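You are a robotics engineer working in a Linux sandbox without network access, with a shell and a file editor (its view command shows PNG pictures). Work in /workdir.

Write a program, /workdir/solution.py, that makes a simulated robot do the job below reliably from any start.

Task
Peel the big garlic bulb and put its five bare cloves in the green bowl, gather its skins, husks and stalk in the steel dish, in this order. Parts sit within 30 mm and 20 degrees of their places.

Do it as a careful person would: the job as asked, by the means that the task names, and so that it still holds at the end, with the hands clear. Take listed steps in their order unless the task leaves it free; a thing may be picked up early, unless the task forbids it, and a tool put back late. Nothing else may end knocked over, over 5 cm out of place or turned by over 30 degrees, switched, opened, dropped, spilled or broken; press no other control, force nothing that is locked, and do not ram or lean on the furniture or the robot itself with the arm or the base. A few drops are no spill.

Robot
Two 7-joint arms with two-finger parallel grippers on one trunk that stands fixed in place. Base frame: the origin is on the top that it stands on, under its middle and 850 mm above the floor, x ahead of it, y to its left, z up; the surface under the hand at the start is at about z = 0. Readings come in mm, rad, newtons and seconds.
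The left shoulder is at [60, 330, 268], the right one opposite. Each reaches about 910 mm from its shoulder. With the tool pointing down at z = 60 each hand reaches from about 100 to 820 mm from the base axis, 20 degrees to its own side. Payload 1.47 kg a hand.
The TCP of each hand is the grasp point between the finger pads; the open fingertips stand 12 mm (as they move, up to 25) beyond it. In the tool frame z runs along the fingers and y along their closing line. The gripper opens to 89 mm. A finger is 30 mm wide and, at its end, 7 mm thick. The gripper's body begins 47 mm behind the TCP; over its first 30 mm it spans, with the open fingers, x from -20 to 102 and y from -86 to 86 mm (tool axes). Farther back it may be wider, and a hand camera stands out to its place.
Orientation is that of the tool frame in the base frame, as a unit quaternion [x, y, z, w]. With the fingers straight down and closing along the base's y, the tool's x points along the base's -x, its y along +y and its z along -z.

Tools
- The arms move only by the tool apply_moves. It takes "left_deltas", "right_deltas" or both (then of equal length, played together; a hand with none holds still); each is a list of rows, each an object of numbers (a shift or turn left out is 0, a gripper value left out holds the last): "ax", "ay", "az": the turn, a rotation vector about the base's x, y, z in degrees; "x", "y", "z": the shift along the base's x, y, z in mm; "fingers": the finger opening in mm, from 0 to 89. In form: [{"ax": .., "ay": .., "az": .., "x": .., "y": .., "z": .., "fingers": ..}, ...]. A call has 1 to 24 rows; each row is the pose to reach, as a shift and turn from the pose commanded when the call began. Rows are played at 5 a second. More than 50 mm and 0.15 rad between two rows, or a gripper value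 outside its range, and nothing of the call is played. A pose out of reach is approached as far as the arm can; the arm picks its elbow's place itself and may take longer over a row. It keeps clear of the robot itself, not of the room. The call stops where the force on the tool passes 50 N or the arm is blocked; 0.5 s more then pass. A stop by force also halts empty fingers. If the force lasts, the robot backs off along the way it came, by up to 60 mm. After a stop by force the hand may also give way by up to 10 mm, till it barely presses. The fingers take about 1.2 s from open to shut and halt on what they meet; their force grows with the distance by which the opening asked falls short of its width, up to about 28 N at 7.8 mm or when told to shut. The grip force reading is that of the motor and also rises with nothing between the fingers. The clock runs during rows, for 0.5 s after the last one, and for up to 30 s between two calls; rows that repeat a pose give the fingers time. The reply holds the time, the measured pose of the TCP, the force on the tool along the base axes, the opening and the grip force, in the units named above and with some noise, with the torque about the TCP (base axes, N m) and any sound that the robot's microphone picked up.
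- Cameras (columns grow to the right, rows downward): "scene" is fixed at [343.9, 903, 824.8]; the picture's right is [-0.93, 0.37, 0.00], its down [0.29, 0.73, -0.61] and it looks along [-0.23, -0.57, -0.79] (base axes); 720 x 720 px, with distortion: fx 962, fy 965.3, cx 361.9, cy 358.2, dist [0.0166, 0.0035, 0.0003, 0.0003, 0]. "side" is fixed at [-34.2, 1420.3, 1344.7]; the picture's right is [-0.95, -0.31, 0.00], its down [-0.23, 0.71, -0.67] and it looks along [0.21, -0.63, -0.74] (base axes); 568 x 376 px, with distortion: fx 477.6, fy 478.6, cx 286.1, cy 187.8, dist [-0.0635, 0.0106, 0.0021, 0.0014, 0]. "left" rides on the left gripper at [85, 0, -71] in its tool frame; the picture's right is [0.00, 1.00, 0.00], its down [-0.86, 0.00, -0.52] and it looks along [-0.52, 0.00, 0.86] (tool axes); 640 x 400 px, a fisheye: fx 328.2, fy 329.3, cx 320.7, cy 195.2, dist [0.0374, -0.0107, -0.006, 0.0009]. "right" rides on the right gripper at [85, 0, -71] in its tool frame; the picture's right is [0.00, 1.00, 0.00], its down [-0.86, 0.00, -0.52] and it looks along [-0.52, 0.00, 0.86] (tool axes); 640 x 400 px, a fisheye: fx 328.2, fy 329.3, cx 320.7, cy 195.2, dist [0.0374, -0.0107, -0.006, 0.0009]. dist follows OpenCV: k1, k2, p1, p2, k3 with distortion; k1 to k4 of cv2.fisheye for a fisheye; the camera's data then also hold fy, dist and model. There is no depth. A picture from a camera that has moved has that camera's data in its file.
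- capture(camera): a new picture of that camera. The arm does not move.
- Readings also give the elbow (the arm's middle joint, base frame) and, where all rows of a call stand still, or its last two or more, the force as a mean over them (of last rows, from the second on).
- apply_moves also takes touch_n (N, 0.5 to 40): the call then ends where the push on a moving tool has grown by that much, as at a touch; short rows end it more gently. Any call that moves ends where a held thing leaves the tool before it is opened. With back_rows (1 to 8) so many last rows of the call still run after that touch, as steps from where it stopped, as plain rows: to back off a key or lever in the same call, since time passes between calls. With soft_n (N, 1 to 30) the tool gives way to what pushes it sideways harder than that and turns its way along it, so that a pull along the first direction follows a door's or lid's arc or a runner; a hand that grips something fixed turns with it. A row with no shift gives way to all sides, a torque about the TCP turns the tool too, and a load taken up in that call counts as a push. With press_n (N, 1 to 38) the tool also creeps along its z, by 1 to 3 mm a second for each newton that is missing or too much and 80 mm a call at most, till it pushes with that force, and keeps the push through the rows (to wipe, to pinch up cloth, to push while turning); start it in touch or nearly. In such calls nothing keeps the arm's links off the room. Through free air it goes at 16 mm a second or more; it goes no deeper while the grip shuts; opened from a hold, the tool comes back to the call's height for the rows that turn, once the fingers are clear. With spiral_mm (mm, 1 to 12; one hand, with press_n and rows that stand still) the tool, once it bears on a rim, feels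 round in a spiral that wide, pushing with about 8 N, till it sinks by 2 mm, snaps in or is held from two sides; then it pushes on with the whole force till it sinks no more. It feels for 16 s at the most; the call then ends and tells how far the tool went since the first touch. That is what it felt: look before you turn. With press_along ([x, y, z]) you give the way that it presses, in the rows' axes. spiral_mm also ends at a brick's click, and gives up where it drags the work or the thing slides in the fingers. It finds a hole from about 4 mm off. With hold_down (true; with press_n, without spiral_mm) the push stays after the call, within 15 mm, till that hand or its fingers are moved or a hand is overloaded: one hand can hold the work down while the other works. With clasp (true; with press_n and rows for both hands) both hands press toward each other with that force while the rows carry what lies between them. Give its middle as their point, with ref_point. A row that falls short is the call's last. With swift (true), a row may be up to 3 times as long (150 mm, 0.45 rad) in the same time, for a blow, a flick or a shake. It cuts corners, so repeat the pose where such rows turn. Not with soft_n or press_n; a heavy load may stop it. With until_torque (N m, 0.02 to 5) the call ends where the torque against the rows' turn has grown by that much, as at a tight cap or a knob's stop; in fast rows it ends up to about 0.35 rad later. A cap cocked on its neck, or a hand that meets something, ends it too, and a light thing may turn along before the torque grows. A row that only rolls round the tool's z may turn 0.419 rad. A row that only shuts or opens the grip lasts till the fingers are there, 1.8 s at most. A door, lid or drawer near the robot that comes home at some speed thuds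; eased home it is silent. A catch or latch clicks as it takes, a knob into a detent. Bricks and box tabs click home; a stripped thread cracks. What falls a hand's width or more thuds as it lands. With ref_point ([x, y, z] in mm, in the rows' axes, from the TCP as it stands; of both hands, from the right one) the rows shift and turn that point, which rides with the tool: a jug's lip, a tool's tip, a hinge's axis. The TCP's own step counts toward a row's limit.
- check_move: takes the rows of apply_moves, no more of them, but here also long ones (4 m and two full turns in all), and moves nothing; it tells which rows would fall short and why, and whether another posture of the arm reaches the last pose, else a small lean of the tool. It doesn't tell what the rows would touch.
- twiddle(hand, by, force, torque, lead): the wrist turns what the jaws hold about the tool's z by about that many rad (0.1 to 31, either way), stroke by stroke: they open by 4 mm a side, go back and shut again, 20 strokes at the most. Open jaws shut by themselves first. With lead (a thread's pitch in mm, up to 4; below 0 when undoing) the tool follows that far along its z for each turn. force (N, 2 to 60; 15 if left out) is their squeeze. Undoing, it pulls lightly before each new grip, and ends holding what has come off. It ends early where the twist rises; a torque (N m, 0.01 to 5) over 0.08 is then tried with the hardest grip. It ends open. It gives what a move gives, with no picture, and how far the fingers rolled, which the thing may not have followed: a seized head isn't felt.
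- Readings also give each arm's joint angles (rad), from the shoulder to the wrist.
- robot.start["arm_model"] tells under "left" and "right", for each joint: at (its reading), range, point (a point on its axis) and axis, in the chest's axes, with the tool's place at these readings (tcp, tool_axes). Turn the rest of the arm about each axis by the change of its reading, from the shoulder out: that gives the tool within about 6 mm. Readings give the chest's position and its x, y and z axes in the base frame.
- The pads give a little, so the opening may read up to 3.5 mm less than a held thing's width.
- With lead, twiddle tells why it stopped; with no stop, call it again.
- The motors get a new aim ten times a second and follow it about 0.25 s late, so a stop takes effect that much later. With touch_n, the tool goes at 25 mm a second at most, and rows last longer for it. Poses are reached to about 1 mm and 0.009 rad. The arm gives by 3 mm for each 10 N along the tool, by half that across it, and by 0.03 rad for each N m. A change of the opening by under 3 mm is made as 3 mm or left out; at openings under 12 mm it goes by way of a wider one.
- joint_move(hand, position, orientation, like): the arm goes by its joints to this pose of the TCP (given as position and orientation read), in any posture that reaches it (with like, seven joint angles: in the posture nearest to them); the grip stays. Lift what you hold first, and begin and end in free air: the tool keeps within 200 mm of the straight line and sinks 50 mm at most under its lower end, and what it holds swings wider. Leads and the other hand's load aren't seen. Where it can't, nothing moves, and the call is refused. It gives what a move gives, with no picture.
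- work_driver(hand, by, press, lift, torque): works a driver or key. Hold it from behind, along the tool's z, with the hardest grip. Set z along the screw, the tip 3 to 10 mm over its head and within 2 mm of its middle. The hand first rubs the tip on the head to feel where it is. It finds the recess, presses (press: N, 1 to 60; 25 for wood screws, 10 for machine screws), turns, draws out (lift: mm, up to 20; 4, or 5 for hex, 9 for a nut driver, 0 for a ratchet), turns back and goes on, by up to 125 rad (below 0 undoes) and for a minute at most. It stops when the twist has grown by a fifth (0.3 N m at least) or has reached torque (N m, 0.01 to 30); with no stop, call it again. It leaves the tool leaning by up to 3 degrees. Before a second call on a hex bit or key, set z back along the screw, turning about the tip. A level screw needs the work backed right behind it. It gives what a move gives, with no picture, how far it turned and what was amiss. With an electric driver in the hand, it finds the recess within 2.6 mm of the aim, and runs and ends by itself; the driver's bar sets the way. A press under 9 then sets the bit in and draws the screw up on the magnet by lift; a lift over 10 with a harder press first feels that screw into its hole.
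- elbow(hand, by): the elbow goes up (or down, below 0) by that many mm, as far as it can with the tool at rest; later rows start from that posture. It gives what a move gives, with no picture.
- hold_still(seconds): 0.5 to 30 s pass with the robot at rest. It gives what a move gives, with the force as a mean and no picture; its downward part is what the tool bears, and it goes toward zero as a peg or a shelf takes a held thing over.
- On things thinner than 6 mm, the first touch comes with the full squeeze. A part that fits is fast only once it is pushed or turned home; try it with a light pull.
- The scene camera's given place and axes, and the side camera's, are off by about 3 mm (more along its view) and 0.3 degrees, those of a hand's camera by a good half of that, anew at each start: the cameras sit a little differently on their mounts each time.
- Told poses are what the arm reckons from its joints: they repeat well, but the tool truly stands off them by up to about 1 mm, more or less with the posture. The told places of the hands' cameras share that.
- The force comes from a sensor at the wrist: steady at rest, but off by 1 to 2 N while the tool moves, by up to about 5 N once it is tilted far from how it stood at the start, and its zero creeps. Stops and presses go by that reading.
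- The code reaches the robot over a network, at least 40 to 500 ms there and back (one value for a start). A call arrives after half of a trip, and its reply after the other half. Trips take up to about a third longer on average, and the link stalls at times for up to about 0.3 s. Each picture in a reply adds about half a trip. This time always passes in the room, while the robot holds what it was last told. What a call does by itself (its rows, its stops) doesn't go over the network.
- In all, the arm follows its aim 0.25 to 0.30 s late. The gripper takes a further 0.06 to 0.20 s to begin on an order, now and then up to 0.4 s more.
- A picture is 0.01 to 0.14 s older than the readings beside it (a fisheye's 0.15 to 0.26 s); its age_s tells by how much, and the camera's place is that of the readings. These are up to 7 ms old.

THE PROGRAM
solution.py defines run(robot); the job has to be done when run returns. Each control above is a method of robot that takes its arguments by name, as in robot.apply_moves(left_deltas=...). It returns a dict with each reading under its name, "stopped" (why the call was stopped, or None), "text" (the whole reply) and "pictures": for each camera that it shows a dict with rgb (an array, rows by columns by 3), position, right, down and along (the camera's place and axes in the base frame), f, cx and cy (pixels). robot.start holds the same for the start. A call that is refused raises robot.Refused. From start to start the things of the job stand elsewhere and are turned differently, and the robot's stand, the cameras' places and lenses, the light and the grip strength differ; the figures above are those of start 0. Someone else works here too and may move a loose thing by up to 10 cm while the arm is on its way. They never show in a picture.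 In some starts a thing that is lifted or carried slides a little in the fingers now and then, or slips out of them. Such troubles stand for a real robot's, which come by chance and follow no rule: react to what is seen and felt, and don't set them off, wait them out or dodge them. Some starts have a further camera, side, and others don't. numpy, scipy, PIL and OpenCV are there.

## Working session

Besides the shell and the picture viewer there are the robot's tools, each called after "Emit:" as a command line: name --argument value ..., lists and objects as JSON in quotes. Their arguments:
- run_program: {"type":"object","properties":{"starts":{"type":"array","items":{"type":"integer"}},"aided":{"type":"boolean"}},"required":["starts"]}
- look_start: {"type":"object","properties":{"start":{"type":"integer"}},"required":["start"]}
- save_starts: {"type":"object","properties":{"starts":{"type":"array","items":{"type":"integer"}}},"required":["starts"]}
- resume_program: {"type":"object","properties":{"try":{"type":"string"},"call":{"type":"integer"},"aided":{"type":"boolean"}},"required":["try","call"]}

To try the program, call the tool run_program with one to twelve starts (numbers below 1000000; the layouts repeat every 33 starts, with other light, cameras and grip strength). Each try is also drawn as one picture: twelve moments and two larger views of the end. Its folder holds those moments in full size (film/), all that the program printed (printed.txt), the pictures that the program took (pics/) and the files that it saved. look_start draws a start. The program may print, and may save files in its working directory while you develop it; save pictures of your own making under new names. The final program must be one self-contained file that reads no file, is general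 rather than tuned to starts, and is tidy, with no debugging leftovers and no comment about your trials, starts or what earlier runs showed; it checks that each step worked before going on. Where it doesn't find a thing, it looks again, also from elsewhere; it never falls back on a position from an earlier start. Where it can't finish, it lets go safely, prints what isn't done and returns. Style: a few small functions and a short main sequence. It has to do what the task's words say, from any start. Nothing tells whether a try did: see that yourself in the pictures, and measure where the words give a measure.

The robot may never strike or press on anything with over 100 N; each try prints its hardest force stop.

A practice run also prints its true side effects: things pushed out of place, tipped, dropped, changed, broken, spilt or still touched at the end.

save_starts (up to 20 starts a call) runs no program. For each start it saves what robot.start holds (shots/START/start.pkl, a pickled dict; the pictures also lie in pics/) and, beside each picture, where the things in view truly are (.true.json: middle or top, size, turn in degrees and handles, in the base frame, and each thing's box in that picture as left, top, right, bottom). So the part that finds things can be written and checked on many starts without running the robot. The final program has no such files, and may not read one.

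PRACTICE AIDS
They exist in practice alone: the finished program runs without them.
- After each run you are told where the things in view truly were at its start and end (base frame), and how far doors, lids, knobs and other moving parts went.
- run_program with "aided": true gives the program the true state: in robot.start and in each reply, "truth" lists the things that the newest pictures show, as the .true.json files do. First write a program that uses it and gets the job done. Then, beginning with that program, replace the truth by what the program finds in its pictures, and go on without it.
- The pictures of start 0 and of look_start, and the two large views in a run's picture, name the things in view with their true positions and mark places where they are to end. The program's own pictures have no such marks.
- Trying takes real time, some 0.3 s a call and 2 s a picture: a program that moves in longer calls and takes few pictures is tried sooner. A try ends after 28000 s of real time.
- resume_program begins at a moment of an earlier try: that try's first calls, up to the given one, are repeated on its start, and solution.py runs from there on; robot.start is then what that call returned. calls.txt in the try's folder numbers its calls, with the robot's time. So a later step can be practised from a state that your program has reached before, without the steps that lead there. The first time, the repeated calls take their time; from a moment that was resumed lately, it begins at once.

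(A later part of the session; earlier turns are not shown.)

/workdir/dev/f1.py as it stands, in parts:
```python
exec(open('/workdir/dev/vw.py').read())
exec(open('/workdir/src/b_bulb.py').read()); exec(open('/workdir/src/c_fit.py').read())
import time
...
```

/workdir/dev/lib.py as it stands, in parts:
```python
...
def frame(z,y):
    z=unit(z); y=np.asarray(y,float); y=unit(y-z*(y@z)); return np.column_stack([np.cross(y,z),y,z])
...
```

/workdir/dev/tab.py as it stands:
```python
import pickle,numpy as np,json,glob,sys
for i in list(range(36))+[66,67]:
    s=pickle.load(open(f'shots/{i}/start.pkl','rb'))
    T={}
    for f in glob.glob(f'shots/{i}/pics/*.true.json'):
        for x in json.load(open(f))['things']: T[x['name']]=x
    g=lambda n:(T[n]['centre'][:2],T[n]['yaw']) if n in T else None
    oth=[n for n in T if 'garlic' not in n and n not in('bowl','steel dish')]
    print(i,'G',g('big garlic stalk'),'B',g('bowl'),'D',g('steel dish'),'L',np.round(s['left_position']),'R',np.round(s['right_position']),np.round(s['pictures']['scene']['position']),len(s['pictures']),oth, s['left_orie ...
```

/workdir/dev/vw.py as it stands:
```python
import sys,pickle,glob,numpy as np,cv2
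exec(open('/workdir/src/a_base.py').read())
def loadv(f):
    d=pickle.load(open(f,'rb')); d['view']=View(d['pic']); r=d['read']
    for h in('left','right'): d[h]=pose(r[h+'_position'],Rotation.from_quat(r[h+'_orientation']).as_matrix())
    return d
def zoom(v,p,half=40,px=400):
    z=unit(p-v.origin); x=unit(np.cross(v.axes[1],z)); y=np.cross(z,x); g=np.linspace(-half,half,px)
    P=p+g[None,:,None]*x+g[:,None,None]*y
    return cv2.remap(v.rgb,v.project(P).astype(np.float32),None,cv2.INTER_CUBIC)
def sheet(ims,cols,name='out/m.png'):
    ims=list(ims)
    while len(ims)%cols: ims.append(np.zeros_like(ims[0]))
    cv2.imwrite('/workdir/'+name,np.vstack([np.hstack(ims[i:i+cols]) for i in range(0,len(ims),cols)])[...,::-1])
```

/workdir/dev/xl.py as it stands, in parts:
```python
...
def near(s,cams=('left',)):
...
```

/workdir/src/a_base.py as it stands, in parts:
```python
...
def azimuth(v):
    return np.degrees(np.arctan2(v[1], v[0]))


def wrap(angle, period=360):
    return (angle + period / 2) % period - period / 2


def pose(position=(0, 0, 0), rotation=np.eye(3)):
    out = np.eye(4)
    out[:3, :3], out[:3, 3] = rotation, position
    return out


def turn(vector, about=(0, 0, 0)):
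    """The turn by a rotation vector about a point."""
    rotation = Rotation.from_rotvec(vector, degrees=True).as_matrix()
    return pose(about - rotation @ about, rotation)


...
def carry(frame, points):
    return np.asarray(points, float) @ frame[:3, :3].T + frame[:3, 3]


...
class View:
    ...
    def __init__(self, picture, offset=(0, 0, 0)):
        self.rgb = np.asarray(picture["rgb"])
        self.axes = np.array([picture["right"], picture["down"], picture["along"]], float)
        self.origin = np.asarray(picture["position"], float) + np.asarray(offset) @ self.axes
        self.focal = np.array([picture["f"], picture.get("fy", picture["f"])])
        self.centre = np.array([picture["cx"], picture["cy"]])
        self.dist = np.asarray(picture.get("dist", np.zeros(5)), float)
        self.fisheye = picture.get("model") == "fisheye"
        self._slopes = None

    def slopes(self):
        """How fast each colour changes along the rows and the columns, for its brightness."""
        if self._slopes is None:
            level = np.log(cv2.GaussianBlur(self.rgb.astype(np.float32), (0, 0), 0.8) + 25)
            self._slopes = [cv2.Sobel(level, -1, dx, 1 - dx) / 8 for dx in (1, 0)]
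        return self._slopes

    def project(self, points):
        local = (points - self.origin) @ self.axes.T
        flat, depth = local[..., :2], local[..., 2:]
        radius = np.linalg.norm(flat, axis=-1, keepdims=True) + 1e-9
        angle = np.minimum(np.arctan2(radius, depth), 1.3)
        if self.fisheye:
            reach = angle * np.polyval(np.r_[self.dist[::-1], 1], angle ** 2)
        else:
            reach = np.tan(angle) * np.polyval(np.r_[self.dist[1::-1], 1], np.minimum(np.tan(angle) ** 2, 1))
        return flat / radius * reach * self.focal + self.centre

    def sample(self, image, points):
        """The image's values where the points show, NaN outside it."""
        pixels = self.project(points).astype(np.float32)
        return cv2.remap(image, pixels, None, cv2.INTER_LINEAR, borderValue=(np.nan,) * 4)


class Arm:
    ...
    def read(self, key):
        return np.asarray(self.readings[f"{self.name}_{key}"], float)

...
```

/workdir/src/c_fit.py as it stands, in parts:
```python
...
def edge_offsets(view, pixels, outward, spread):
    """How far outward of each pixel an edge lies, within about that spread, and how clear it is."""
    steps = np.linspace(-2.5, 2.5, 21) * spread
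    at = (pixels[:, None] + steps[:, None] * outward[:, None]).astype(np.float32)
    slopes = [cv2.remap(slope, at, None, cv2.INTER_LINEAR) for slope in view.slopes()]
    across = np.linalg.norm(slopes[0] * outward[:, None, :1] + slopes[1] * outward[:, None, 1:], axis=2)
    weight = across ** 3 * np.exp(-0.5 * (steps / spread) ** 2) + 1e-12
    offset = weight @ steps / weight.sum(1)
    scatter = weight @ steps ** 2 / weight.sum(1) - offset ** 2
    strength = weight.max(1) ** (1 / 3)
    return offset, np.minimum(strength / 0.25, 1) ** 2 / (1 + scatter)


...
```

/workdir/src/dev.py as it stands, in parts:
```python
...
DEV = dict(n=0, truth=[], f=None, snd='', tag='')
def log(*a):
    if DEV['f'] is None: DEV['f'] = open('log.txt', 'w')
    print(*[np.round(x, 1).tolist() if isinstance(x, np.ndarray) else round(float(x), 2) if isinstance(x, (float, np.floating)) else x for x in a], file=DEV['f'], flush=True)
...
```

```bash
cd /workdir; python3 - <<'E'
p='/workdir/src/a_base.py'; s=open(p).read()
a=s.index("        self._slopes = None"); b=s.index("    def project(self")
s=s[:a]+'''        self.logs = np.log(cv2.GaussianBlur(self.rgb.astype(np.float32), (0, 0), 0.8) + 12)
        self.slopes = [cv2.Sobel(np.log(np.exp(self.logs) + 13), -1, dx, 1 - dx) / 8 for dx in (1, 0)]

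'''+s[b:]
open(p,'w').write(s)
p='/workdir/src/c_fit.py'; s=open(p).read(); open(p,'w').write(s.replace('view.slopes()','view.slopes'))
E
cat > src/d_find.py <<'E'


# ---------------------------------------------------------------- finding things on the counter

CELL = 2.0
GRID = np.stack(np.meshgrid(np.arange(-70, 590, CELL), np.arange(-760, 760, CELL), [0.0], indexing="ij"), -1)[:, :, 0]
DISH_HALF = np.array([100.0, 85.0])


def ramp(value, low, high):
    return np.clip((value - low) / (high - low), 0, 1)


def tints(logs):
    """Brightness, and how much red and blue there is beside green; all as logarithms."""
    return logs.mean(-1), logs[..., 0] - logs[..., 1], logs[..., 2] - logs[..., 1]


def green(logs):
    level, red, blue = tints(logs)
    return ramp(-red, 0.1, 0.18) * ramp(-blue, 0.03, 0.1) * ramp(level, 3.5, 3.9)


def purple(logs):
    level, red, blue = tints(logs)
    return ramp(red, 0.04, 0.14) * ramp(blue, -0.12, -0.04) * ramp(blue - red, 0.25, 0.1) * ramp(level, 3.5, 3.9)


def pale(logs):
    level, red, blue = tints(logs)
    return ramp(level, 4.2, 4.5) * ramp(abs(red), 0.2, 0.13)


def plan(views, height, measure):
    """A map of the counter: the measure of each view's picture of the plane at that height, as a mean."""
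    maps = np.array([measure(view.sample(view.logs, GRID + height * Z)) for view in views])
    return (np.nansum(maps, 0) / np.maximum(np.isfinite(maps).sum(0), 1)).astype(np.float32)


def ring_mean(image, inner, outer):
    reach = np.linalg.norm(np.mgrid[-outer:outer + 1:CELL, -outer:outer + 1:CELL], axis=0)
    ring = ((reach >= inner) & (reach <= outer)).astype(np.float32)
    return cv2.filter2D(image, -1, ring / ring.sum(), borderType=cv2.BORDER_CONSTANT)


def best_place(score):
    index = np.unravel_index(score.argmax(), score.shape)
    return GRID[index[-2:]].copy(), score[index], index[0]


def find_bowl(views):
    greens = plan(views, 68, green)
    place, score, _ = best_place(ring_mean(greens, 0, 75) - ring_mean(greens, 77, 95))
    DEV['score'] = score  #DEV
    return pose(place) if score > 0.4 else None


def find_bulb(views):
    body, tabs = plan(views, 28, pale), plan(views, 55, purple)
    round_ = ring_mean(np.maximum(body, tabs), 0, 28) - ring_mean(body, 36, 50)
    place, score, _ = best_place(round_ * np.minimum(ring_mean(tabs, 0, 16), 0.25) * (abs(GRID[..., 1]) < 520))
    DEV['score'] = score  #DEV
    return pose(place) if score > 0.03 else None


def dish_distance(points):
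    """How far points lie outside the dish's rim, in its own frame."""
    over = abs(points[..., :2]) - (DISH_HALF - 20)
    return np.linalg.norm(np.maximum(over, 0), axis=-1) + np.minimum(over.max(-1), 0) - 20


def edge_runs(logs):
    """Edge strength as a complex number whose angle is twice the edge's."""
    level = cv2.GaussianBlur(logs.mean(-1), (0, 0), 0.8)
    slope = cv2.Sobel(level, -1, 0, 1) / 8 + 1j * cv2.Sobel(level, -1, 1, 0) / 8
    return slope ** 2 / (abs(slope) ** 2 + 0.05 ** 2)


def find_dish(views):
    """The pose at which the dish's rim lies on edges along all four of its sides."""
    runs = [plan(views, 60, lambda logs: part(edge_runs(logs))) for part in (np.real, np.imag)]
    around = np.moveaxis(np.mgrid[-136:137:CELL, -136:137:CELL, 0:1], 0, -1)[:, :, 0]
    scores, angles = [], np.arange(0, 180, 3)
    for angle in angles:
        local = carry(turn(-angle * Z), around)
        rim, sides = np.exp(-(dish_distance(local) / 3) ** 2), []
        along = runs[0] * np.cos(np.radians(2 * angle)) + runs[1] * np.sin(np.radians(2 * angle))
        for axis, sign in ((0, 1), (0, -1), (1, 1), (1, -1)):
            side = rim * (sign * local[..., axis] > 0) * (abs(local[..., 1 - axis]) < DISH_HALF[1 - axis] - 20)
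            sides.append((1 - 2 * axis) * cv2.filter2D(along.astype(np.float32), -1, (side / side.sum()).astype(np.float32)))
        scores.append(np.mean(sides, 0) / 2 + np.min(sides, 0) / 2)
    place, score, index = best_place(np.array(scores))
    DEV['score'] = score  #DEV
    return pose(place) @ turn(angles[index] * Z) if score > 0.15 else None
E
cat > dev/g1.py <<'E'
exec(open('/workdir/dev/vw.py').read()); DEV={}
exec(open('/workdir/src/d_find.py').read()); import time
ims=[]
for run in sorted(glob.glob('runs/080_*')):
    ds=[loadv(f) for f in sorted(glob.glob(run+'/v/*.pkl'))[:4]]; vs=[d['view'] for d in ds]; T={t['name']:t for d in ds for t in d['truth']}; o=run[-2:]
    for fn,name in ((find_bowl,'bowl'),(find_bulb,'big garlic stalk'),(find_dish,'steel dish')):
        t=time.time(); p=fn(vs); tr=T[name]
        o+=' | %s %.2f %s'%(name[:4],DEV['score'],None if p is None else np.round(p[:2,3]-tr['centre'][:2]).tolist())
        if name=='steel dish' and p is not None: o+=' %d %.1fs'%(wrap(azimuth(p[:3,0])-tr['yaw'],180),time.time()-t)
    print(o)
    if len(ims)<3: ims.append(np.uint8(np.clip(np.exp(plan(vs,60,lambda l:l))*1.3,0,255)))
print(T['steel dish'],T['bowl']); sheet([cv2.resize(i,None,fx=1.3,fy=1.3) for i in ims[:2]],1)
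E
python3 dev/g1.py
```

```text
35 | bowl 0.47 [1.0, 3.0] | big  0.19 [4.0, 2.0] | stee 0.56 [3.0, -1.0] 1 14.6s
36 | bowl 0.89 [2.0, 3.0] | big  0.13 [2.0, 4.0] | stee 0.49 [-1.0, 0.0] 0 15.1s
39 | bowl 0.87 [1.0, 2.0] | big  0.16 [5.0, 4.0] | stee 0.63 [3.0, -1.0] -1 15.2s
43 | bowl 0.78 [2.0, 4.0] | big  0.15 [6.0, 5.0] | stee 0.62 [3.0, 2.0] -2 14.6s
49 | bowl 0.76 [3.0, 2.0] | big  0.19 [5.0, -1.0] | stee 0.64 [1.0, 3.0] 0 13.6s
50 | bowl 0.56 [8.0, 2.0] | big  0.16 [3.0, -4.0] | stee 0.52 [0.0, -1.0] 3 14.7s
52 | bowl 0.84 [3.0, 2.0] | big  0.16 [4.0, -3.0] | stee 0.42 [4.0, -1.0] 1 14.0s
54 | bowl 0.81 [2.0, 8.0] | big  0.19 [1.0, 5.0] | stee 0.59 [1.0, 5.0] 0 14.2s
56 | bowl 0.83 [3.0, 0.0] | big  0.16 [5.0, -3.0] | stee 0.33 [6.0, 0.0] 3 13.3s
58 | bowl 0.71 [4.0, 4.0] | big  0.21 [1.0, 5.0] | stee 0.67 [1.0, 2.0] -1 14.0s
63 | bowl 0.70 [2.0, 5.0] | big  0.18 [1.0, 2.0] | stee 0.62 [-1.0, 0.0] 0 14.0s
64 | bowl 0.80 [5.0, 4.0] | big  0.15 [6.0, 2.0] | stee 0.42 [7.0, 5.0] -1 13.9s
{'name': 'steel dish', 'centre': [141.0, 585.0, 30.0], 'size': [200.0, 170.0, 60.0], 'yaw': 46.0, 'tilt': 0, 'foot_top_z': [0.0, 60.0]} {'name': 'bowl', 'centre': [223.0, 0.0, 34.0], 'size': [152.0, 150.0, 68.0], 'yaw': -45.0, 'tilt': 0, 'foot_top_z': [0.0, 68.0]}<string>:76: RuntimeWarning: invalid value encountered in divide
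```

View /workdir/out/m.png

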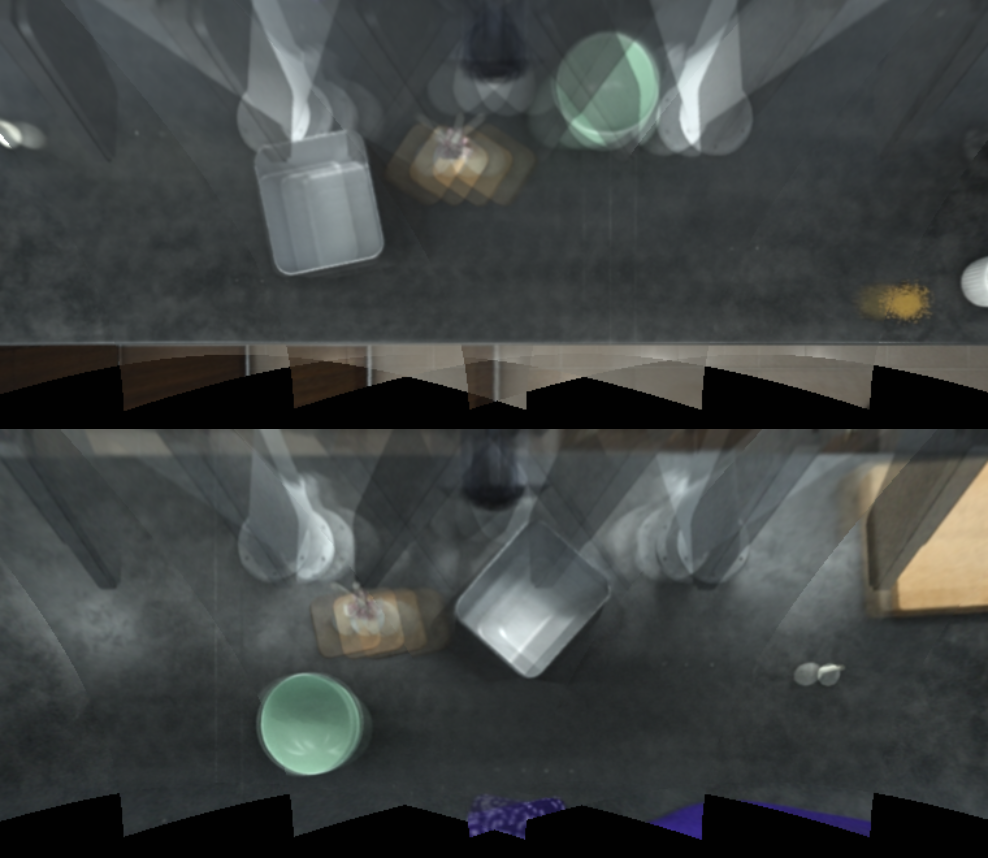

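```bash
cd /workdir; python3 dev/tab.py > out/tab.txt; cat > dev/s1.py <<'E'
exec(open('/workdir/dev/vw.py').read()); DEV={}
exec(open('/workdir/src/d_find.py').read()); import re
ims=[]
for l in open('out/tab.txt').readlines()[:33]:
    v=[float(x) for x in re.findall(r'-?\d+\.\d*',l)[:9]]; G,B,D=(np.array([v[3*i],v[3*i+1],0]) for i in range(3)); Dp=pose(D)@turn(v[8]*Z)
    bases=[np.array([60,330,0]),np.array([60,-330,0])]; dist=lambda p,q:np.linalg.norm(p-q,axis=-1)
    H,P=sorted(bases,key=lambda b:dist(b,G)); near=lambda c:min(bases,key=lambda b:dist(b,c))
    C=np.array([[x,y,0.] for y in range(-500,501,10) for x in range(410,150,-10)])
    free=np.minimum.reduce([dist(C,B)-76-22,dish_distance(carry(np.linalg.inv(Dp),C))-22,dist(C,G)-72]); laid=[]; o=[]
    for r,layer,cont in [(33,P,D)]*2+[(24,P,D)]*5+[(22,H,B)]*5+[(40,H,D)]:
        ok=np.all([(dist(C,b)>270) for b in bases]+[dist(C,layer)<690,dist(C,near(cont))<690],0)
        room=np.minimum.reduce([free]+[dist(C,p)-q for p,q in laid])-r
        i=np.argmax(np.where(ok,np.minimum(room,18),-99)); laid.append((C[i],r)); o.append(int(room[i]))
    print(l[:2],min(o),end=' | ')
    if int(l[:2]) in (6,19,23,30,21,3):
        im=np.zeros((300,600,3),np.uint8); q=lambda p:(int(300-p[1]/2),int(280-p[0]/2))
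        cv2.circle(im,q(B),38,(0,200,0),1); cv2.circle(im,q(G),32,(200,120,0),1); cv2.polylines(im,[np.array([q(carry(Dp,[a*100,b*85,0])) for a,b in((1,1),(1,-1),(-1,-1),(-1,1))])],True,(200,200,200))
        for b in bases: cv2.circle(im,q(b),30,(255,255,255),-1 if b is H else 1)
        for k,(p,r) in enumerate(laid): cv2.circle(im,q(p),r//2,(255,255,255) if k<2 or k==12 else (220,100,200) if k<7 else (230,230,100),-1)
        ims.append(im)
sheet(ims,2)
E
python3 dev/s1.py
```

```text
0  18 | 1  18 | 2  18 | 3  18 | 4  18 | 5  0 | 6  18 | 7  19 | 8  18 | 9  19 | 10 18 | 11 18 | 12 18 | 13 19 | 14 18 | 15 19 | 16 18 | 17 18 | 18 3 | 19 18 | 20 18 | 21 15 | 22 19 | 23 18 | 24 19 | 25 18 | 26 18 | 27 19 | 28 18 | 29 18 | 30 19 | 31 18 | 32 18 | 
```

View /workdir/out/m.png

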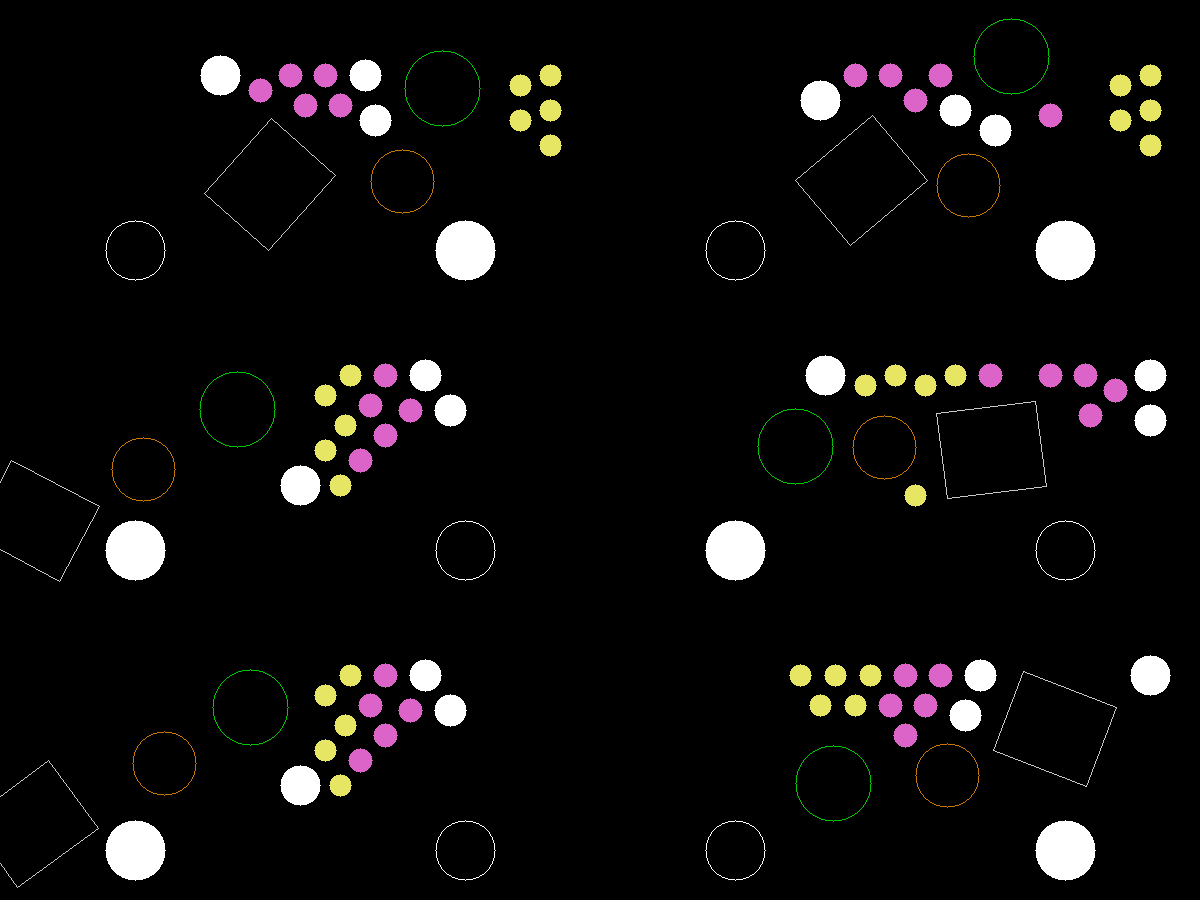

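```bash
cd /workdir; ls; ls src dev; cat mk.sh lg.sh; cat src/a_base.py; cat src/dev.py
```

```text
dev
lg.sh
mk.sh
out
pics
runs
shots
solution.py
src
start0
dev:
c1.py
cfg.py
e1.py
e10.py
e11.py
e12.py
e13.py
e14.py
e15.py
e16.py
e17.py
e18.py
e19.py
e2.py
e20.py
e21.py
e22.py
e23.py
e24.py
e25.py
e26.py
e27.py
e28.py
e29.py
e3.py
e4.py
e5.py
e6.py
e7.py
e8.py
e9.py
f1.py
f2.py
g1.py
kin.py
lib.py
ls_starts.py
mont.py
p1.py
s1.py
t1.py
t2.py
t3.py
t4.py
t5.py
tab.py
u1.py
u2.py
vw.py
xl.py
xx.py

src:
a_base.py
b_bulb.py
c_fit.py
d_find.py
dev.py
j1.py
j2.py
k1.py
poses.py
x1.py
x2.py
x3.py
x4.py
x5.py
x6.py
x7.py
xq.py
xs.py
#!/bin/bash
cat src/a_base.py src/dev.py "$@" > solution.py
#!/bin/bash
for D in $(ls -d runs/* | tail -${1:-1}); do echo == $D; cat $D/log.txt; done
"""Peel a garlic bulb: bare cloves into the green bowl, then skins, husks and stalk into the steel dish.

One hand holds the bulb by its stalk and turns it, the other pulls the pieces off.
Lengths are in mm, angles in degrees, and a pose is a 4 x 4 matrix.
"""
import cv2
import numpy as np
from scipy import interpolate, ndimage
from scipy.spatial.transform import Rotation

X, Y, Z = np.eye(3)


class GiveUp(Exception):
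    """The job cannot go on."""


# ---------------------------------------------------------------- geometry

def unit(v):
    return np.asarray(v, float) / np.linalg.norm(v)


def heading(angle):
    return np.array([np.cos(np.radians(angle)), np.sin(np.radians(angle)), 0.0])


def azimuth(v):
    return np.degrees(np.arctan2(v[1], v[0]))


def wrap(angle, period=360):
    return (angle + period / 2) % period - period / 2


def pose(position=(0, 0, 0), rotation=np.eye(3)):
    out = np.eye(4)
    out[:3, :3], out[:3, 3] = rotation, position
    return out


def turn(vector, about=(0, 0, 0)):
    """The turn by a rotation vector about a point."""
    rotation = Rotation.from_rotvec(vector, degrees=True).as_matrix()
    return pose(about - rotation @ about, rotation)


def turn_vector(rotation):
    return Rotation.from_matrix(rotation[:3, :3]).as_rotvec(degrees=True)


def carry(frame, points):
    return np.asarray(points, float) @ frame[:3, :3].T + frame[:3, 3]


def downward(position, camera_side):
    """The tool pointing down, with its camera toward that azimuth."""
    x = heading(camera_side)
    return pose(position, np.column_stack([x, np.cross(x, Z), -Z]))


def tip_reach(opening):
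    """How far the fingertips stand beyond the TCP."""
    return np.sqrt(55 ** 2 - (opening / 2 - 9) ** 2) - 30


# ---------------------------------------------------------------- robot

class View:
    """A picture with its camera."""

    def __init__(self, picture, offset=(0, 0, 0)):
        self.rgb = np.asarray(picture["rgb"])
        self.axes = np.array([picture["right"], picture["down"], picture["along"]], float)
        self.origin = np.asarray(picture["position"], float) + np.asarray(offset) @ self.axes
        self.focal = np.array([picture["f"], picture.get("fy", picture["f"])])
        self.centre = np.array([picture["cx"], picture["cy"]])
        self.dist = np.asarray(picture.get("dist", np.zeros(5)), float)
        self.fisheye = picture.get("model") == "fisheye"
        self.logs = np.log(cv2.GaussianBlur(self.rgb.astype(np.float32), (0, 0), 0.8) + 12)
        self.slopes = [cv2.Sobel(np.log(np.exp(self.logs) + 13), -1, dx, 1 - dx) / 8 for dx in (1, 0)]

    def project(self, points):
        local = (points - self.origin) @ self.axes.T
        flat, depth = local[..., :2], local[..., 2:]
        radius = np.linalg.norm(flat, axis=-1, keepdims=True) + 1e-9
        angle = np.minimum(np.arctan2(radius, depth), 1.3)
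        if self.fisheye:
            reach = angle * np.polyval(np.r_[self.dist[::-1], 1], angle ** 2)
        else:
            reach = np.tan(angle) * np.polyval(np.r_[self.dist[1::-1], 1], np.minimum(np.tan(angle) ** 2, 1))
        return flat / radius * reach * self.focal + self.centre

    def sample(self, image, points):
        """The image's values where the points show, NaN outside it."""
        pixels = self.project(points).astype(np.float32)
        return cv2.remap(image, pixels, None, cv2.INTER_LINEAR, borderValue=(np.nan,) * 4)


class Arm:
    """One arm with its gripper and hand camera."""

    def __init__(self, robot, name, readings):
        self.robot, self.name, self.readings = robot, name, readings
        model = readings["arm_model"][name]
        self.base = np.add(model["point"][0], readings["chest position"]) * (1, 1, 0)
        self.sense = np.sign(model["axis"][0][2])
        self.side = np.sign(self.base[1])
        self.aim = self.measured()
        self.camera_offset = np.zeros(3)

    def read(self, key):
        return np.asarray(self.readings[f"{self.name}_{key}"], float)

    def measured(self):
        return pose(self.read("position"), Rotation.from_quat(self.read("orientation")).as_matrix())

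    def gap(self):
        return float(self.read("finger_gap"))

    def distance(self, point):
        return np.linalg.norm((point - self.base)[:2])

    def bearing(self, point):
        return azimuth(point - self.base)

    def _done(self, reply, goal):
        self.readings.update(reply)
        self.aim = self.measured() if reply["stopped"] else goal
        dev_reply(self, reply)  #DEV
        return not reply["stopped"]

    def _play(self, shift, vector, count, rest, fingers=None, **options):
        rows = [dict(zip(("x", "y", "z", "ax", "ay", "az"), map(float, np.r_[shift, vector] * min(k / count, 1))))
                for k in range(1, count + rest + 1)]
        if fingers is not None:
            rows = [dict(row, fingers=float(fingers)) for row in rows]
        goal = pose(shift) @ turn(vector, self.aim[:3, 3]) @ self.aim
        return self._done(self.robot.apply_moves(**{f"{self.name}_deltas": rows}, **options), goal)

    def line(self, goal, step=35, rest=0, **options):
        """Go straight to a pose, so many mm a row. False if the move was stopped."""
        while True:
            shift, vector = goal[:3, 3] - self.aim[:3, 3], turn_vector(goal @ np.linalg.inv(self.aim))
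            needed = int(max(np.linalg.norm(shift) / step, np.linalg.norm(vector) / 8)) + 1
            count = min(needed, 24 - rest)
            if not self._play(shift * count / needed, vector * count / needed, count, rest, **options):
                return False
            if count == needed:
                return True

    def shift(self, vector, **options):
        return self.line(pose(vector) @ self.aim, **options)

    def grip(self, opening):
        self._play(np.zeros(3), np.zeros(3), 1, 0, fingers=opening)
        return self.gap()

    def roll(self, angle):
        """Turn about the tool's z, the way round that the last joint allows, stopping short of its limit."""
        now = -self.sense * np.degrees(self.read("joint angles")[6])
        angle = now - np.clip(wrap(now - angle), -168, 168)
        self._play(np.zeros(3), self.aim[:3, 2] * angle, int(abs(angle) / 18) + 1, 1)

    def travel(self, goal):
        """Go by the joints, through free air, into a plain elbow-up posture."""
        bearing = self.bearing(goal[:3, 3] - 150 * goal[:3, 2])
        lean = np.cross(-Z, goal[:3, 2])
        upright = turn(-np.degrees(np.arcsin(np.linalg.norm(lean))) * unit(lean + 1e-9)) @ goal
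        twist = np.radians(wrap(azimuth(upright[:3, 0]) - bearing))
        like = [self.sense * np.radians(bearing), -0.1, 0, 2.2, 0, 1.1, -self.sense * np.clip(twist, -3, 3)]
        try:
            reply = self.robot.joint_move(hand=self.name, position=goal[:3, 3].tolist(), like=np.array(like).tolist(),
                                          orientation=Rotation.from_matrix(goal[:3, :3]).as_quat().tolist())
        except self.robot.Refused as error:  #DEV
            log("joint_move refused", self.name, goal[:3, 3], goal[:3, 2], self.aim[:3, 3], error)  #DEV
        #FINAL except self.robot.Refused:
            return self.line(goal)
        return self._done(reply, goal)

    def look(self):
        reply = self.robot.capture(camera=self.name)
        dev_look(self, reply)  #DEV
        return View(reply["pictures"][self.name], self.camera_offset)


# dev helpers
import os, pickle
DEV = dict(n=0, truth=[], f=None, snd='', tag='')
def log(*a):
    if DEV['f'] is None: DEV['f'] = open('log.txt', 'w')
    print(*[np.round(x, 1).tolist() if isinstance(x, np.ndarray) else round(float(x), 2) if isinstance(x, (float, np.floating)) else x for x in a], file=DEV['f'], flush=True)
def dev_reply(arm, r):
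    z = [(k, v) for k, v in r.items() if ('sound' in k or 'heard' in k) and v]
    if z: DEV['snd'] += '<%s>' % z[0][1]; DEV['key'] = z[0][0]
    if r['stopped'] and 'changed by as much' not in r['stopped']: log('  STOP', arm.name, r['clock'], r['stopped'][:90])
    e = np.linalg.norm(arm.measured()[:3, 3] - arm.aim[:3, 3])
    if e > 12: log('  SHORT', arm.name, r['clock'], e, arm.aim[:3, 3], arm.read('joint angles'))
def heard():
    s, DEV['snd'] = DEV['snd'], ''
    return s
def dev_look(arm, r):
    DEV['n'] += 1; DEV['truth'] = r.get('truth', [])
    os.makedirs('v', exist_ok=True)
    pickle.dump(dict(pic=r['pictures'][arm.name], truth=DEV['truth'], arm=arm.name, tag=DEV['tag'], extra=DEV.get('extra'), off=arm.camera_offset.copy(),
                     read={k: v for k, v in arm.readings.items() if k.startswith(('left_', 'right_', 'clock'))}), open('v/%03d.pkl' % DEV['n'], 'wb'))
def truth(name, T=None):
    return [t for t in (DEV['truth'] if T is None else T) if t['name'].endswith(name)]
```

```bash
cd /workdir; cat src/b_bulb.py src/c_fit.py src/d_find.py src/poses.py
```

```text
# ---------------------------------------------------------------- the bulb's shape and pose
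# Its frame has z along the stalk, the root's underside at z = 0 and a skin's tab toward x.

def surface(rows, arc=None):
    """Dense points along rows of (radius, height): swept through an arc, or flat with a half width a row."""
    rows = np.array(rows, float)
    run = np.r_[0, np.cumsum(np.linalg.norm(np.diff(rows[:, :2], axis=0), axis=1))]
    points = []
    for radius, height, *half in interpolate.pchip_interpolate(run, rows, np.arange(0, run[-1], 0.45)):
        if arc:
            angles = np.radians(arc) * np.linspace(-0.5, 0.5, int(np.radians(arc) * radius / 0.45) + 2)
            points += [(radius * np.cos(a), radius * np.sin(a), height) for a in angles]
        else:
            points += [(radius, y, height) for y in np.linspace(-half[0], half[0], int(half[0] / 0.22))]
    return np.array(points)


BODIES = {
    "stalk": surface([(9, 9), (8.8, 12), (4, 12.2), (4.6, 40), (5.3, 70), (5.5, 96)], 360),
    "clove": surface([(8.4, 13.1), (17.8, 14.6), (23, 18.1), (25.3, 21.9), (24, 27), (14.5, 34.3), (4.7, 40)], 70),
    "husk": surface([(8.9, 12.2), (16.6, 12.9), (24.7, 17.1), (26.9, 21.9), (24.8, 29.2), (13.4, 36.4), (7, 41)], 70),
    "skin": surface([(8.9, 10.7), (15.8, 11.3), (24.4, 14.8), (28.8, 20.7), (27.2, 29.2), (16.3, 38.4), (15, 43.5)], 178),
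}
TABS = {
    "husk": surface([(7, 41, 4), (6.3, 47.9, 3.9), (7.9, 54.9, 3.9), (12.3, 60.6, 4.3), (16.3, 63.7, 4.2)]),
    "skin": surface([(15, 43.8, 10.8), (20.4, 47.8, 9.7), (30.4, 53.7, 8.3)]),
}


def bulb_points(pieces):
    """The surface points of these pieces, each a (kind, angle), and the piece that each belongs to."""
    parts = [carry(turn(angle * Z), np.vstack([BODIES[kind], TABS.get(kind, np.zeros((0, 3)))])) for kind, angle in pieces]
    return np.vstack(parts), np.repeat(np.arange(len(parts)), [len(part) for part in parts])


def behind_fingers(view, hand, points):
    """Which points the shut fingers of that hand hide."""
    eye, ends = carry(np.linalg.inv(hand), view.origin), carry(np.linalg.inv(hand), points)
    hidden = np.zeros(len(points), bool)
    for box in ([(-16, -13, 0), (16, 13, 26)], [(-16, -20, -60), (16, 20, 15)]):
        cuts = (np.array(box)[:, None] - eye) / (ends - eye + 1e-9)
        hidden |= cuts.min(0).max(1) < np.minimum(cuts.max(0).min(1), 1)
    return hidden


def draw(view, points):
    """A picture of the points, 1.5 pixels a cell: the nearest one's number (or -1) and its distance."""
    cells = np.round(view.project(points) / 1.5).astype(int)
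    cells -= cells.min(0) - 3
    distance = np.linalg.norm(points - view.origin, axis=1)
    order = np.argsort(-distance)
    nearest = np.full(cells.max(0)[::-1] + 4, -1)
    nearest[cells[order, 1], cells[order, 0]] = order
    return nearest, np.where(nearest < 0, distance.max() + 10, distance[nearest]).astype(np.float32)


def outline(view, points):
    """The numbers of the points on an outline, and its outward direction in the picture."""
    nearest, depth = draw(view, points)
    rows, columns = np.nonzero(cv2.dilate(depth, np.uint8([[0, 1, 0], [1, 1, 1], [0, 1, 0]])) - depth > 6)
    near = np.mgrid[-3:4, -3:4].reshape(2, -1)
    beyond = depth[rows[:, None] + near[0], columns[:, None] + near[1]] - depth[rows, columns, None] > 5
    outward = (beyond * np.exp(-(near ** 2).sum(0) / 5)) @ near[::-1].T
    size = np.linalg.norm(outward, axis=1)
    keep = size > 2
    return nearest[rows, columns][keep], outward[keep] / size[keep, None]


def edge_offsets(view, pixels, outward, spread):
    """How far outward of each pixel an edge lies, within about that spread, and how clear it is."""
    steps = np.linspace(-2.5, 2.5, 21) * spread
    at = (pixels[:, None] + steps[:, None] * outward[:, None]).astype(np.float32)
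    slopes = [cv2.remap(slope, at, None, cv2.INTER_LINEAR) for slope in view.slopes]
    across = np.linalg.norm(slopes[0] * outward[:, None, :1] + slopes[1] * outward[:, None, 1:], axis=2)
    weight = across ** 3 * np.exp(-0.5 * (steps / spread) ** 2) + 1e-12
    offset = weight @ steps / weight.sum(1)
    scatter = weight @ steps ** 2 / weight.sum(1) - offset ** 2
    strength = weight.max(1) ** (1 / 3)
    return offset, np.minimum(strength / 0.25, 1) ** 2 / (1 + scatter)


def fit_outlines(shots, points, place, doubts, spreads=(5, 4, 3, 2, 1.5, 1.2)):
    """The unknowns that lay the points' outlines on the pictures' edges, and the share of clear edges.

    A shot is (view, the holding hand's pose or None). place(unknowns, shot) gives the bulb's pose as seen
    there, and doubts tells how far from zero each unknown may be.
    """
    unknowns = np.zeros(len(doubts))
    for spread in spreads:
        marks = []
        for view, hand in shots:
            placed = carry(place(unknowns, (view, hand)), points)
            numbers, outward = outline(view, placed)
            if hand is not None:
                seen = ~behind_fingers(view, hand, placed[numbers])
                numbers, outward = numbers[seen], outward[seen]
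            marks.append((points[numbers], outward))
        for _ in range(3):
            slopes, misses, clear = [], [], []
            for shot, (marked, outward) in zip(shots, marks):
                pixels, *nudged = (shot[0].project(carry(place(unknowns + nudge, shot), marked))
                                   for nudge in np.vstack([0 * doubts, 0.01 * np.eye(len(doubts))]))
                offset, weight = edge_offsets(shot[0], pixels + 0.6 * outward, outward, spread)
                slopes.append((np.sum((nudged - pixels) * outward, axis=2) / 0.01 * weight ** 0.5).T)
                misses.append(offset * weight ** 0.5)
                clear.append(weight * np.exp(-offset ** 2))
            slopes, misses, prior = np.vstack(slopes), np.concatenate(misses), np.diag(10 / doubts ** 2)
            unknowns += np.linalg.solve(slopes.T @ slopes + prior, slopes.T @ misses - prior @ unknowns)
    return unknowns, np.concatenate(clear).mean()


# ---------------------------------------------------------------- finding things on the counter

CELL = 2.0
GRID = np.stack(np.meshgrid(np.arange(-70, 590, CELL), np.arange(-760, 760, CELL), [0.0], indexing="ij"), -1)[:, :, 0]
DISH_HALF = np.array([100.0, 85.0])


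def ramp(value, low, high):
    return np.clip((value - low) / (high - low), 0, 1)


def tints(logs):
    """Brightness, and how much red and blue there is beside green; all as logarithms."""
    return logs.mean(-1), logs[..., 0] - logs[..., 1], logs[..., 2] - logs[..., 1]


def green(logs):
    level, red, blue = tints(logs)
    return ramp(-red, 0.1, 0.18) * ramp(-blue, 0.03, 0.1) * ramp(level, 3.5, 3.9)


def purple(logs):
    level, red, blue = tints(logs)
    return ramp(red, 0.04, 0.14) * ramp(blue, -0.12, -0.04) * ramp(blue - red, 0.25, 0.1) * ramp(level, 3.5, 3.9)


def pale(logs):
    level, red, blue = tints(logs)
    return ramp(level, 4.2, 4.5) * ramp(abs(red), 0.2, 0.13)


def plan(views, height, measure):
    """A map of the counter: the measure of each view's picture of the plane at that height, as a mean."""
    maps = np.array([measure(view.sample(view.logs, GRID + height * Z)) for view in views])
    return (np.nansum(maps, 0) / np.maximum(np.isfinite(maps).sum(0), 1)).astype(np.float32)


def ring_mean(image, inner, outer):
    reach = np.linalg.norm(np.mgrid[-outer:outer + 1:CELL, -outer:outer + 1:CELL], axis=0)
    ring = ((reach >= inner) & (reach <= outer)).astype(np.float32)
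    return cv2.filter2D(image, -1, ring / ring.sum(), borderType=cv2.BORDER_CONSTANT)


def best_place(score):
    index = np.unravel_index(score.argmax(), score.shape)
    return GRID[index[-2:]].copy(), score[index], index[0]


def find_bowl(views):
    greens = plan(views, 68, green)
    place, score, _ = best_place(ring_mean(greens, 0, 75) - ring_mean(greens, 77, 95))
    DEV['score'] = score  #DEV
    return pose(place) if score > 0.4 else None


def find_bulb(views):
    body, tabs = plan(views, 28, pale), plan(views, 55, purple)
    round_ = ring_mean(np.maximum(body, tabs), 0, 28) - ring_mean(body, 36, 50)
    place, score, _ = best_place(round_ * np.minimum(ring_mean(tabs, 0, 16), 0.25) * (abs(GRID[..., 1]) < 520))
    DEV['score'] = score  #DEV
    return pose(place) if score > 0.03 else None


def dish_distance(points):
    """How far points lie outside the dish's rim, in its own frame."""
    over = abs(points[..., :2]) - (DISH_HALF - 20)
    return np.linalg.norm(np.maximum(over, 0), axis=-1) + np.minimum(over.max(-1), 0) - 20


def edge_runs(logs):
    """Edge strength as a complex number whose angle is twice the edge's."""
    level = cv2.GaussianBlur(logs.mean(-1), (0, 0), 0.8)
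    slope = cv2.Sobel(level, -1, 0, 1) / 8 + 1j * cv2.Sobel(level, -1, 1, 0) / 8
    return slope ** 2 / (abs(slope) ** 2 + 0.05 ** 2)


def find_dish(views):
    """The pose at which the dish's rim lies on edges along all four of its sides."""
    runs = [plan(views, 60, lambda logs: part(edge_runs(logs))) for part in (np.real, np.imag)]
    around = np.moveaxis(np.mgrid[-136:137:CELL, -136:137:CELL, 0:1], 0, -1)[:, :, 0]
    scores, angles = [], np.arange(0, 180, 3)
    for angle in angles:
        local = carry(turn(-angle * Z), around)
        rim, sides = np.exp(-(dish_distance(local) / 3) ** 2), []
        along = runs[0] * np.cos(np.radians(2 * angle)) + runs[1] * np.sin(np.radians(2 * angle))
        for axis, sign in ((0, 1), (0, -1), (1, 1), (1, -1)):
            side = rim * (sign * local[..., axis] > 0) * (abs(local[..., 1 - axis]) < DISH_HALF[1 - axis] - 20)
            sides.append((1 - 2 * axis) * cv2.filter2D(along.astype(np.float32), -1, (side / side.sum()).astype(np.float32)))
        scores.append(np.mean(sides, 0) / 2 + np.min(sides, 0) / 2)
    place, score, index = best_place(np.array(scores))
    DEV['score'] = score  #DEV
    return pose(place) @ turn(angles[index] * Z) if score > 0.15 else None


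def tab_pose(angle, radius, height, slope, opening):
    """Fingertips at that point of the bulb, pointing inward and down by slope, camera below."""
    z = -(np.cos(np.radians(slope)) * X + np.sin(np.radians(slope)) * Z)
    return turn(angle * Z) @ pose([radius, 0, height] - z * tip_reach(opening), np.column_stack([np.cross(z, Y), -Y, z]))

def clove_pose(angle):
    closing = np.array([np.sin(np.radians(10)), 0, np.cos(np.radians(10))])
    inward = np.cross(closing, Y)
    z, side = unit(inward - Y), unit(-inward - Y)
    return turn(angle * Z) @ pose([10.7, 0, 23.5] + 15 * side - z * tip_reach(19), np.column_stack([np.cross(closing, z), closing, z]))
```

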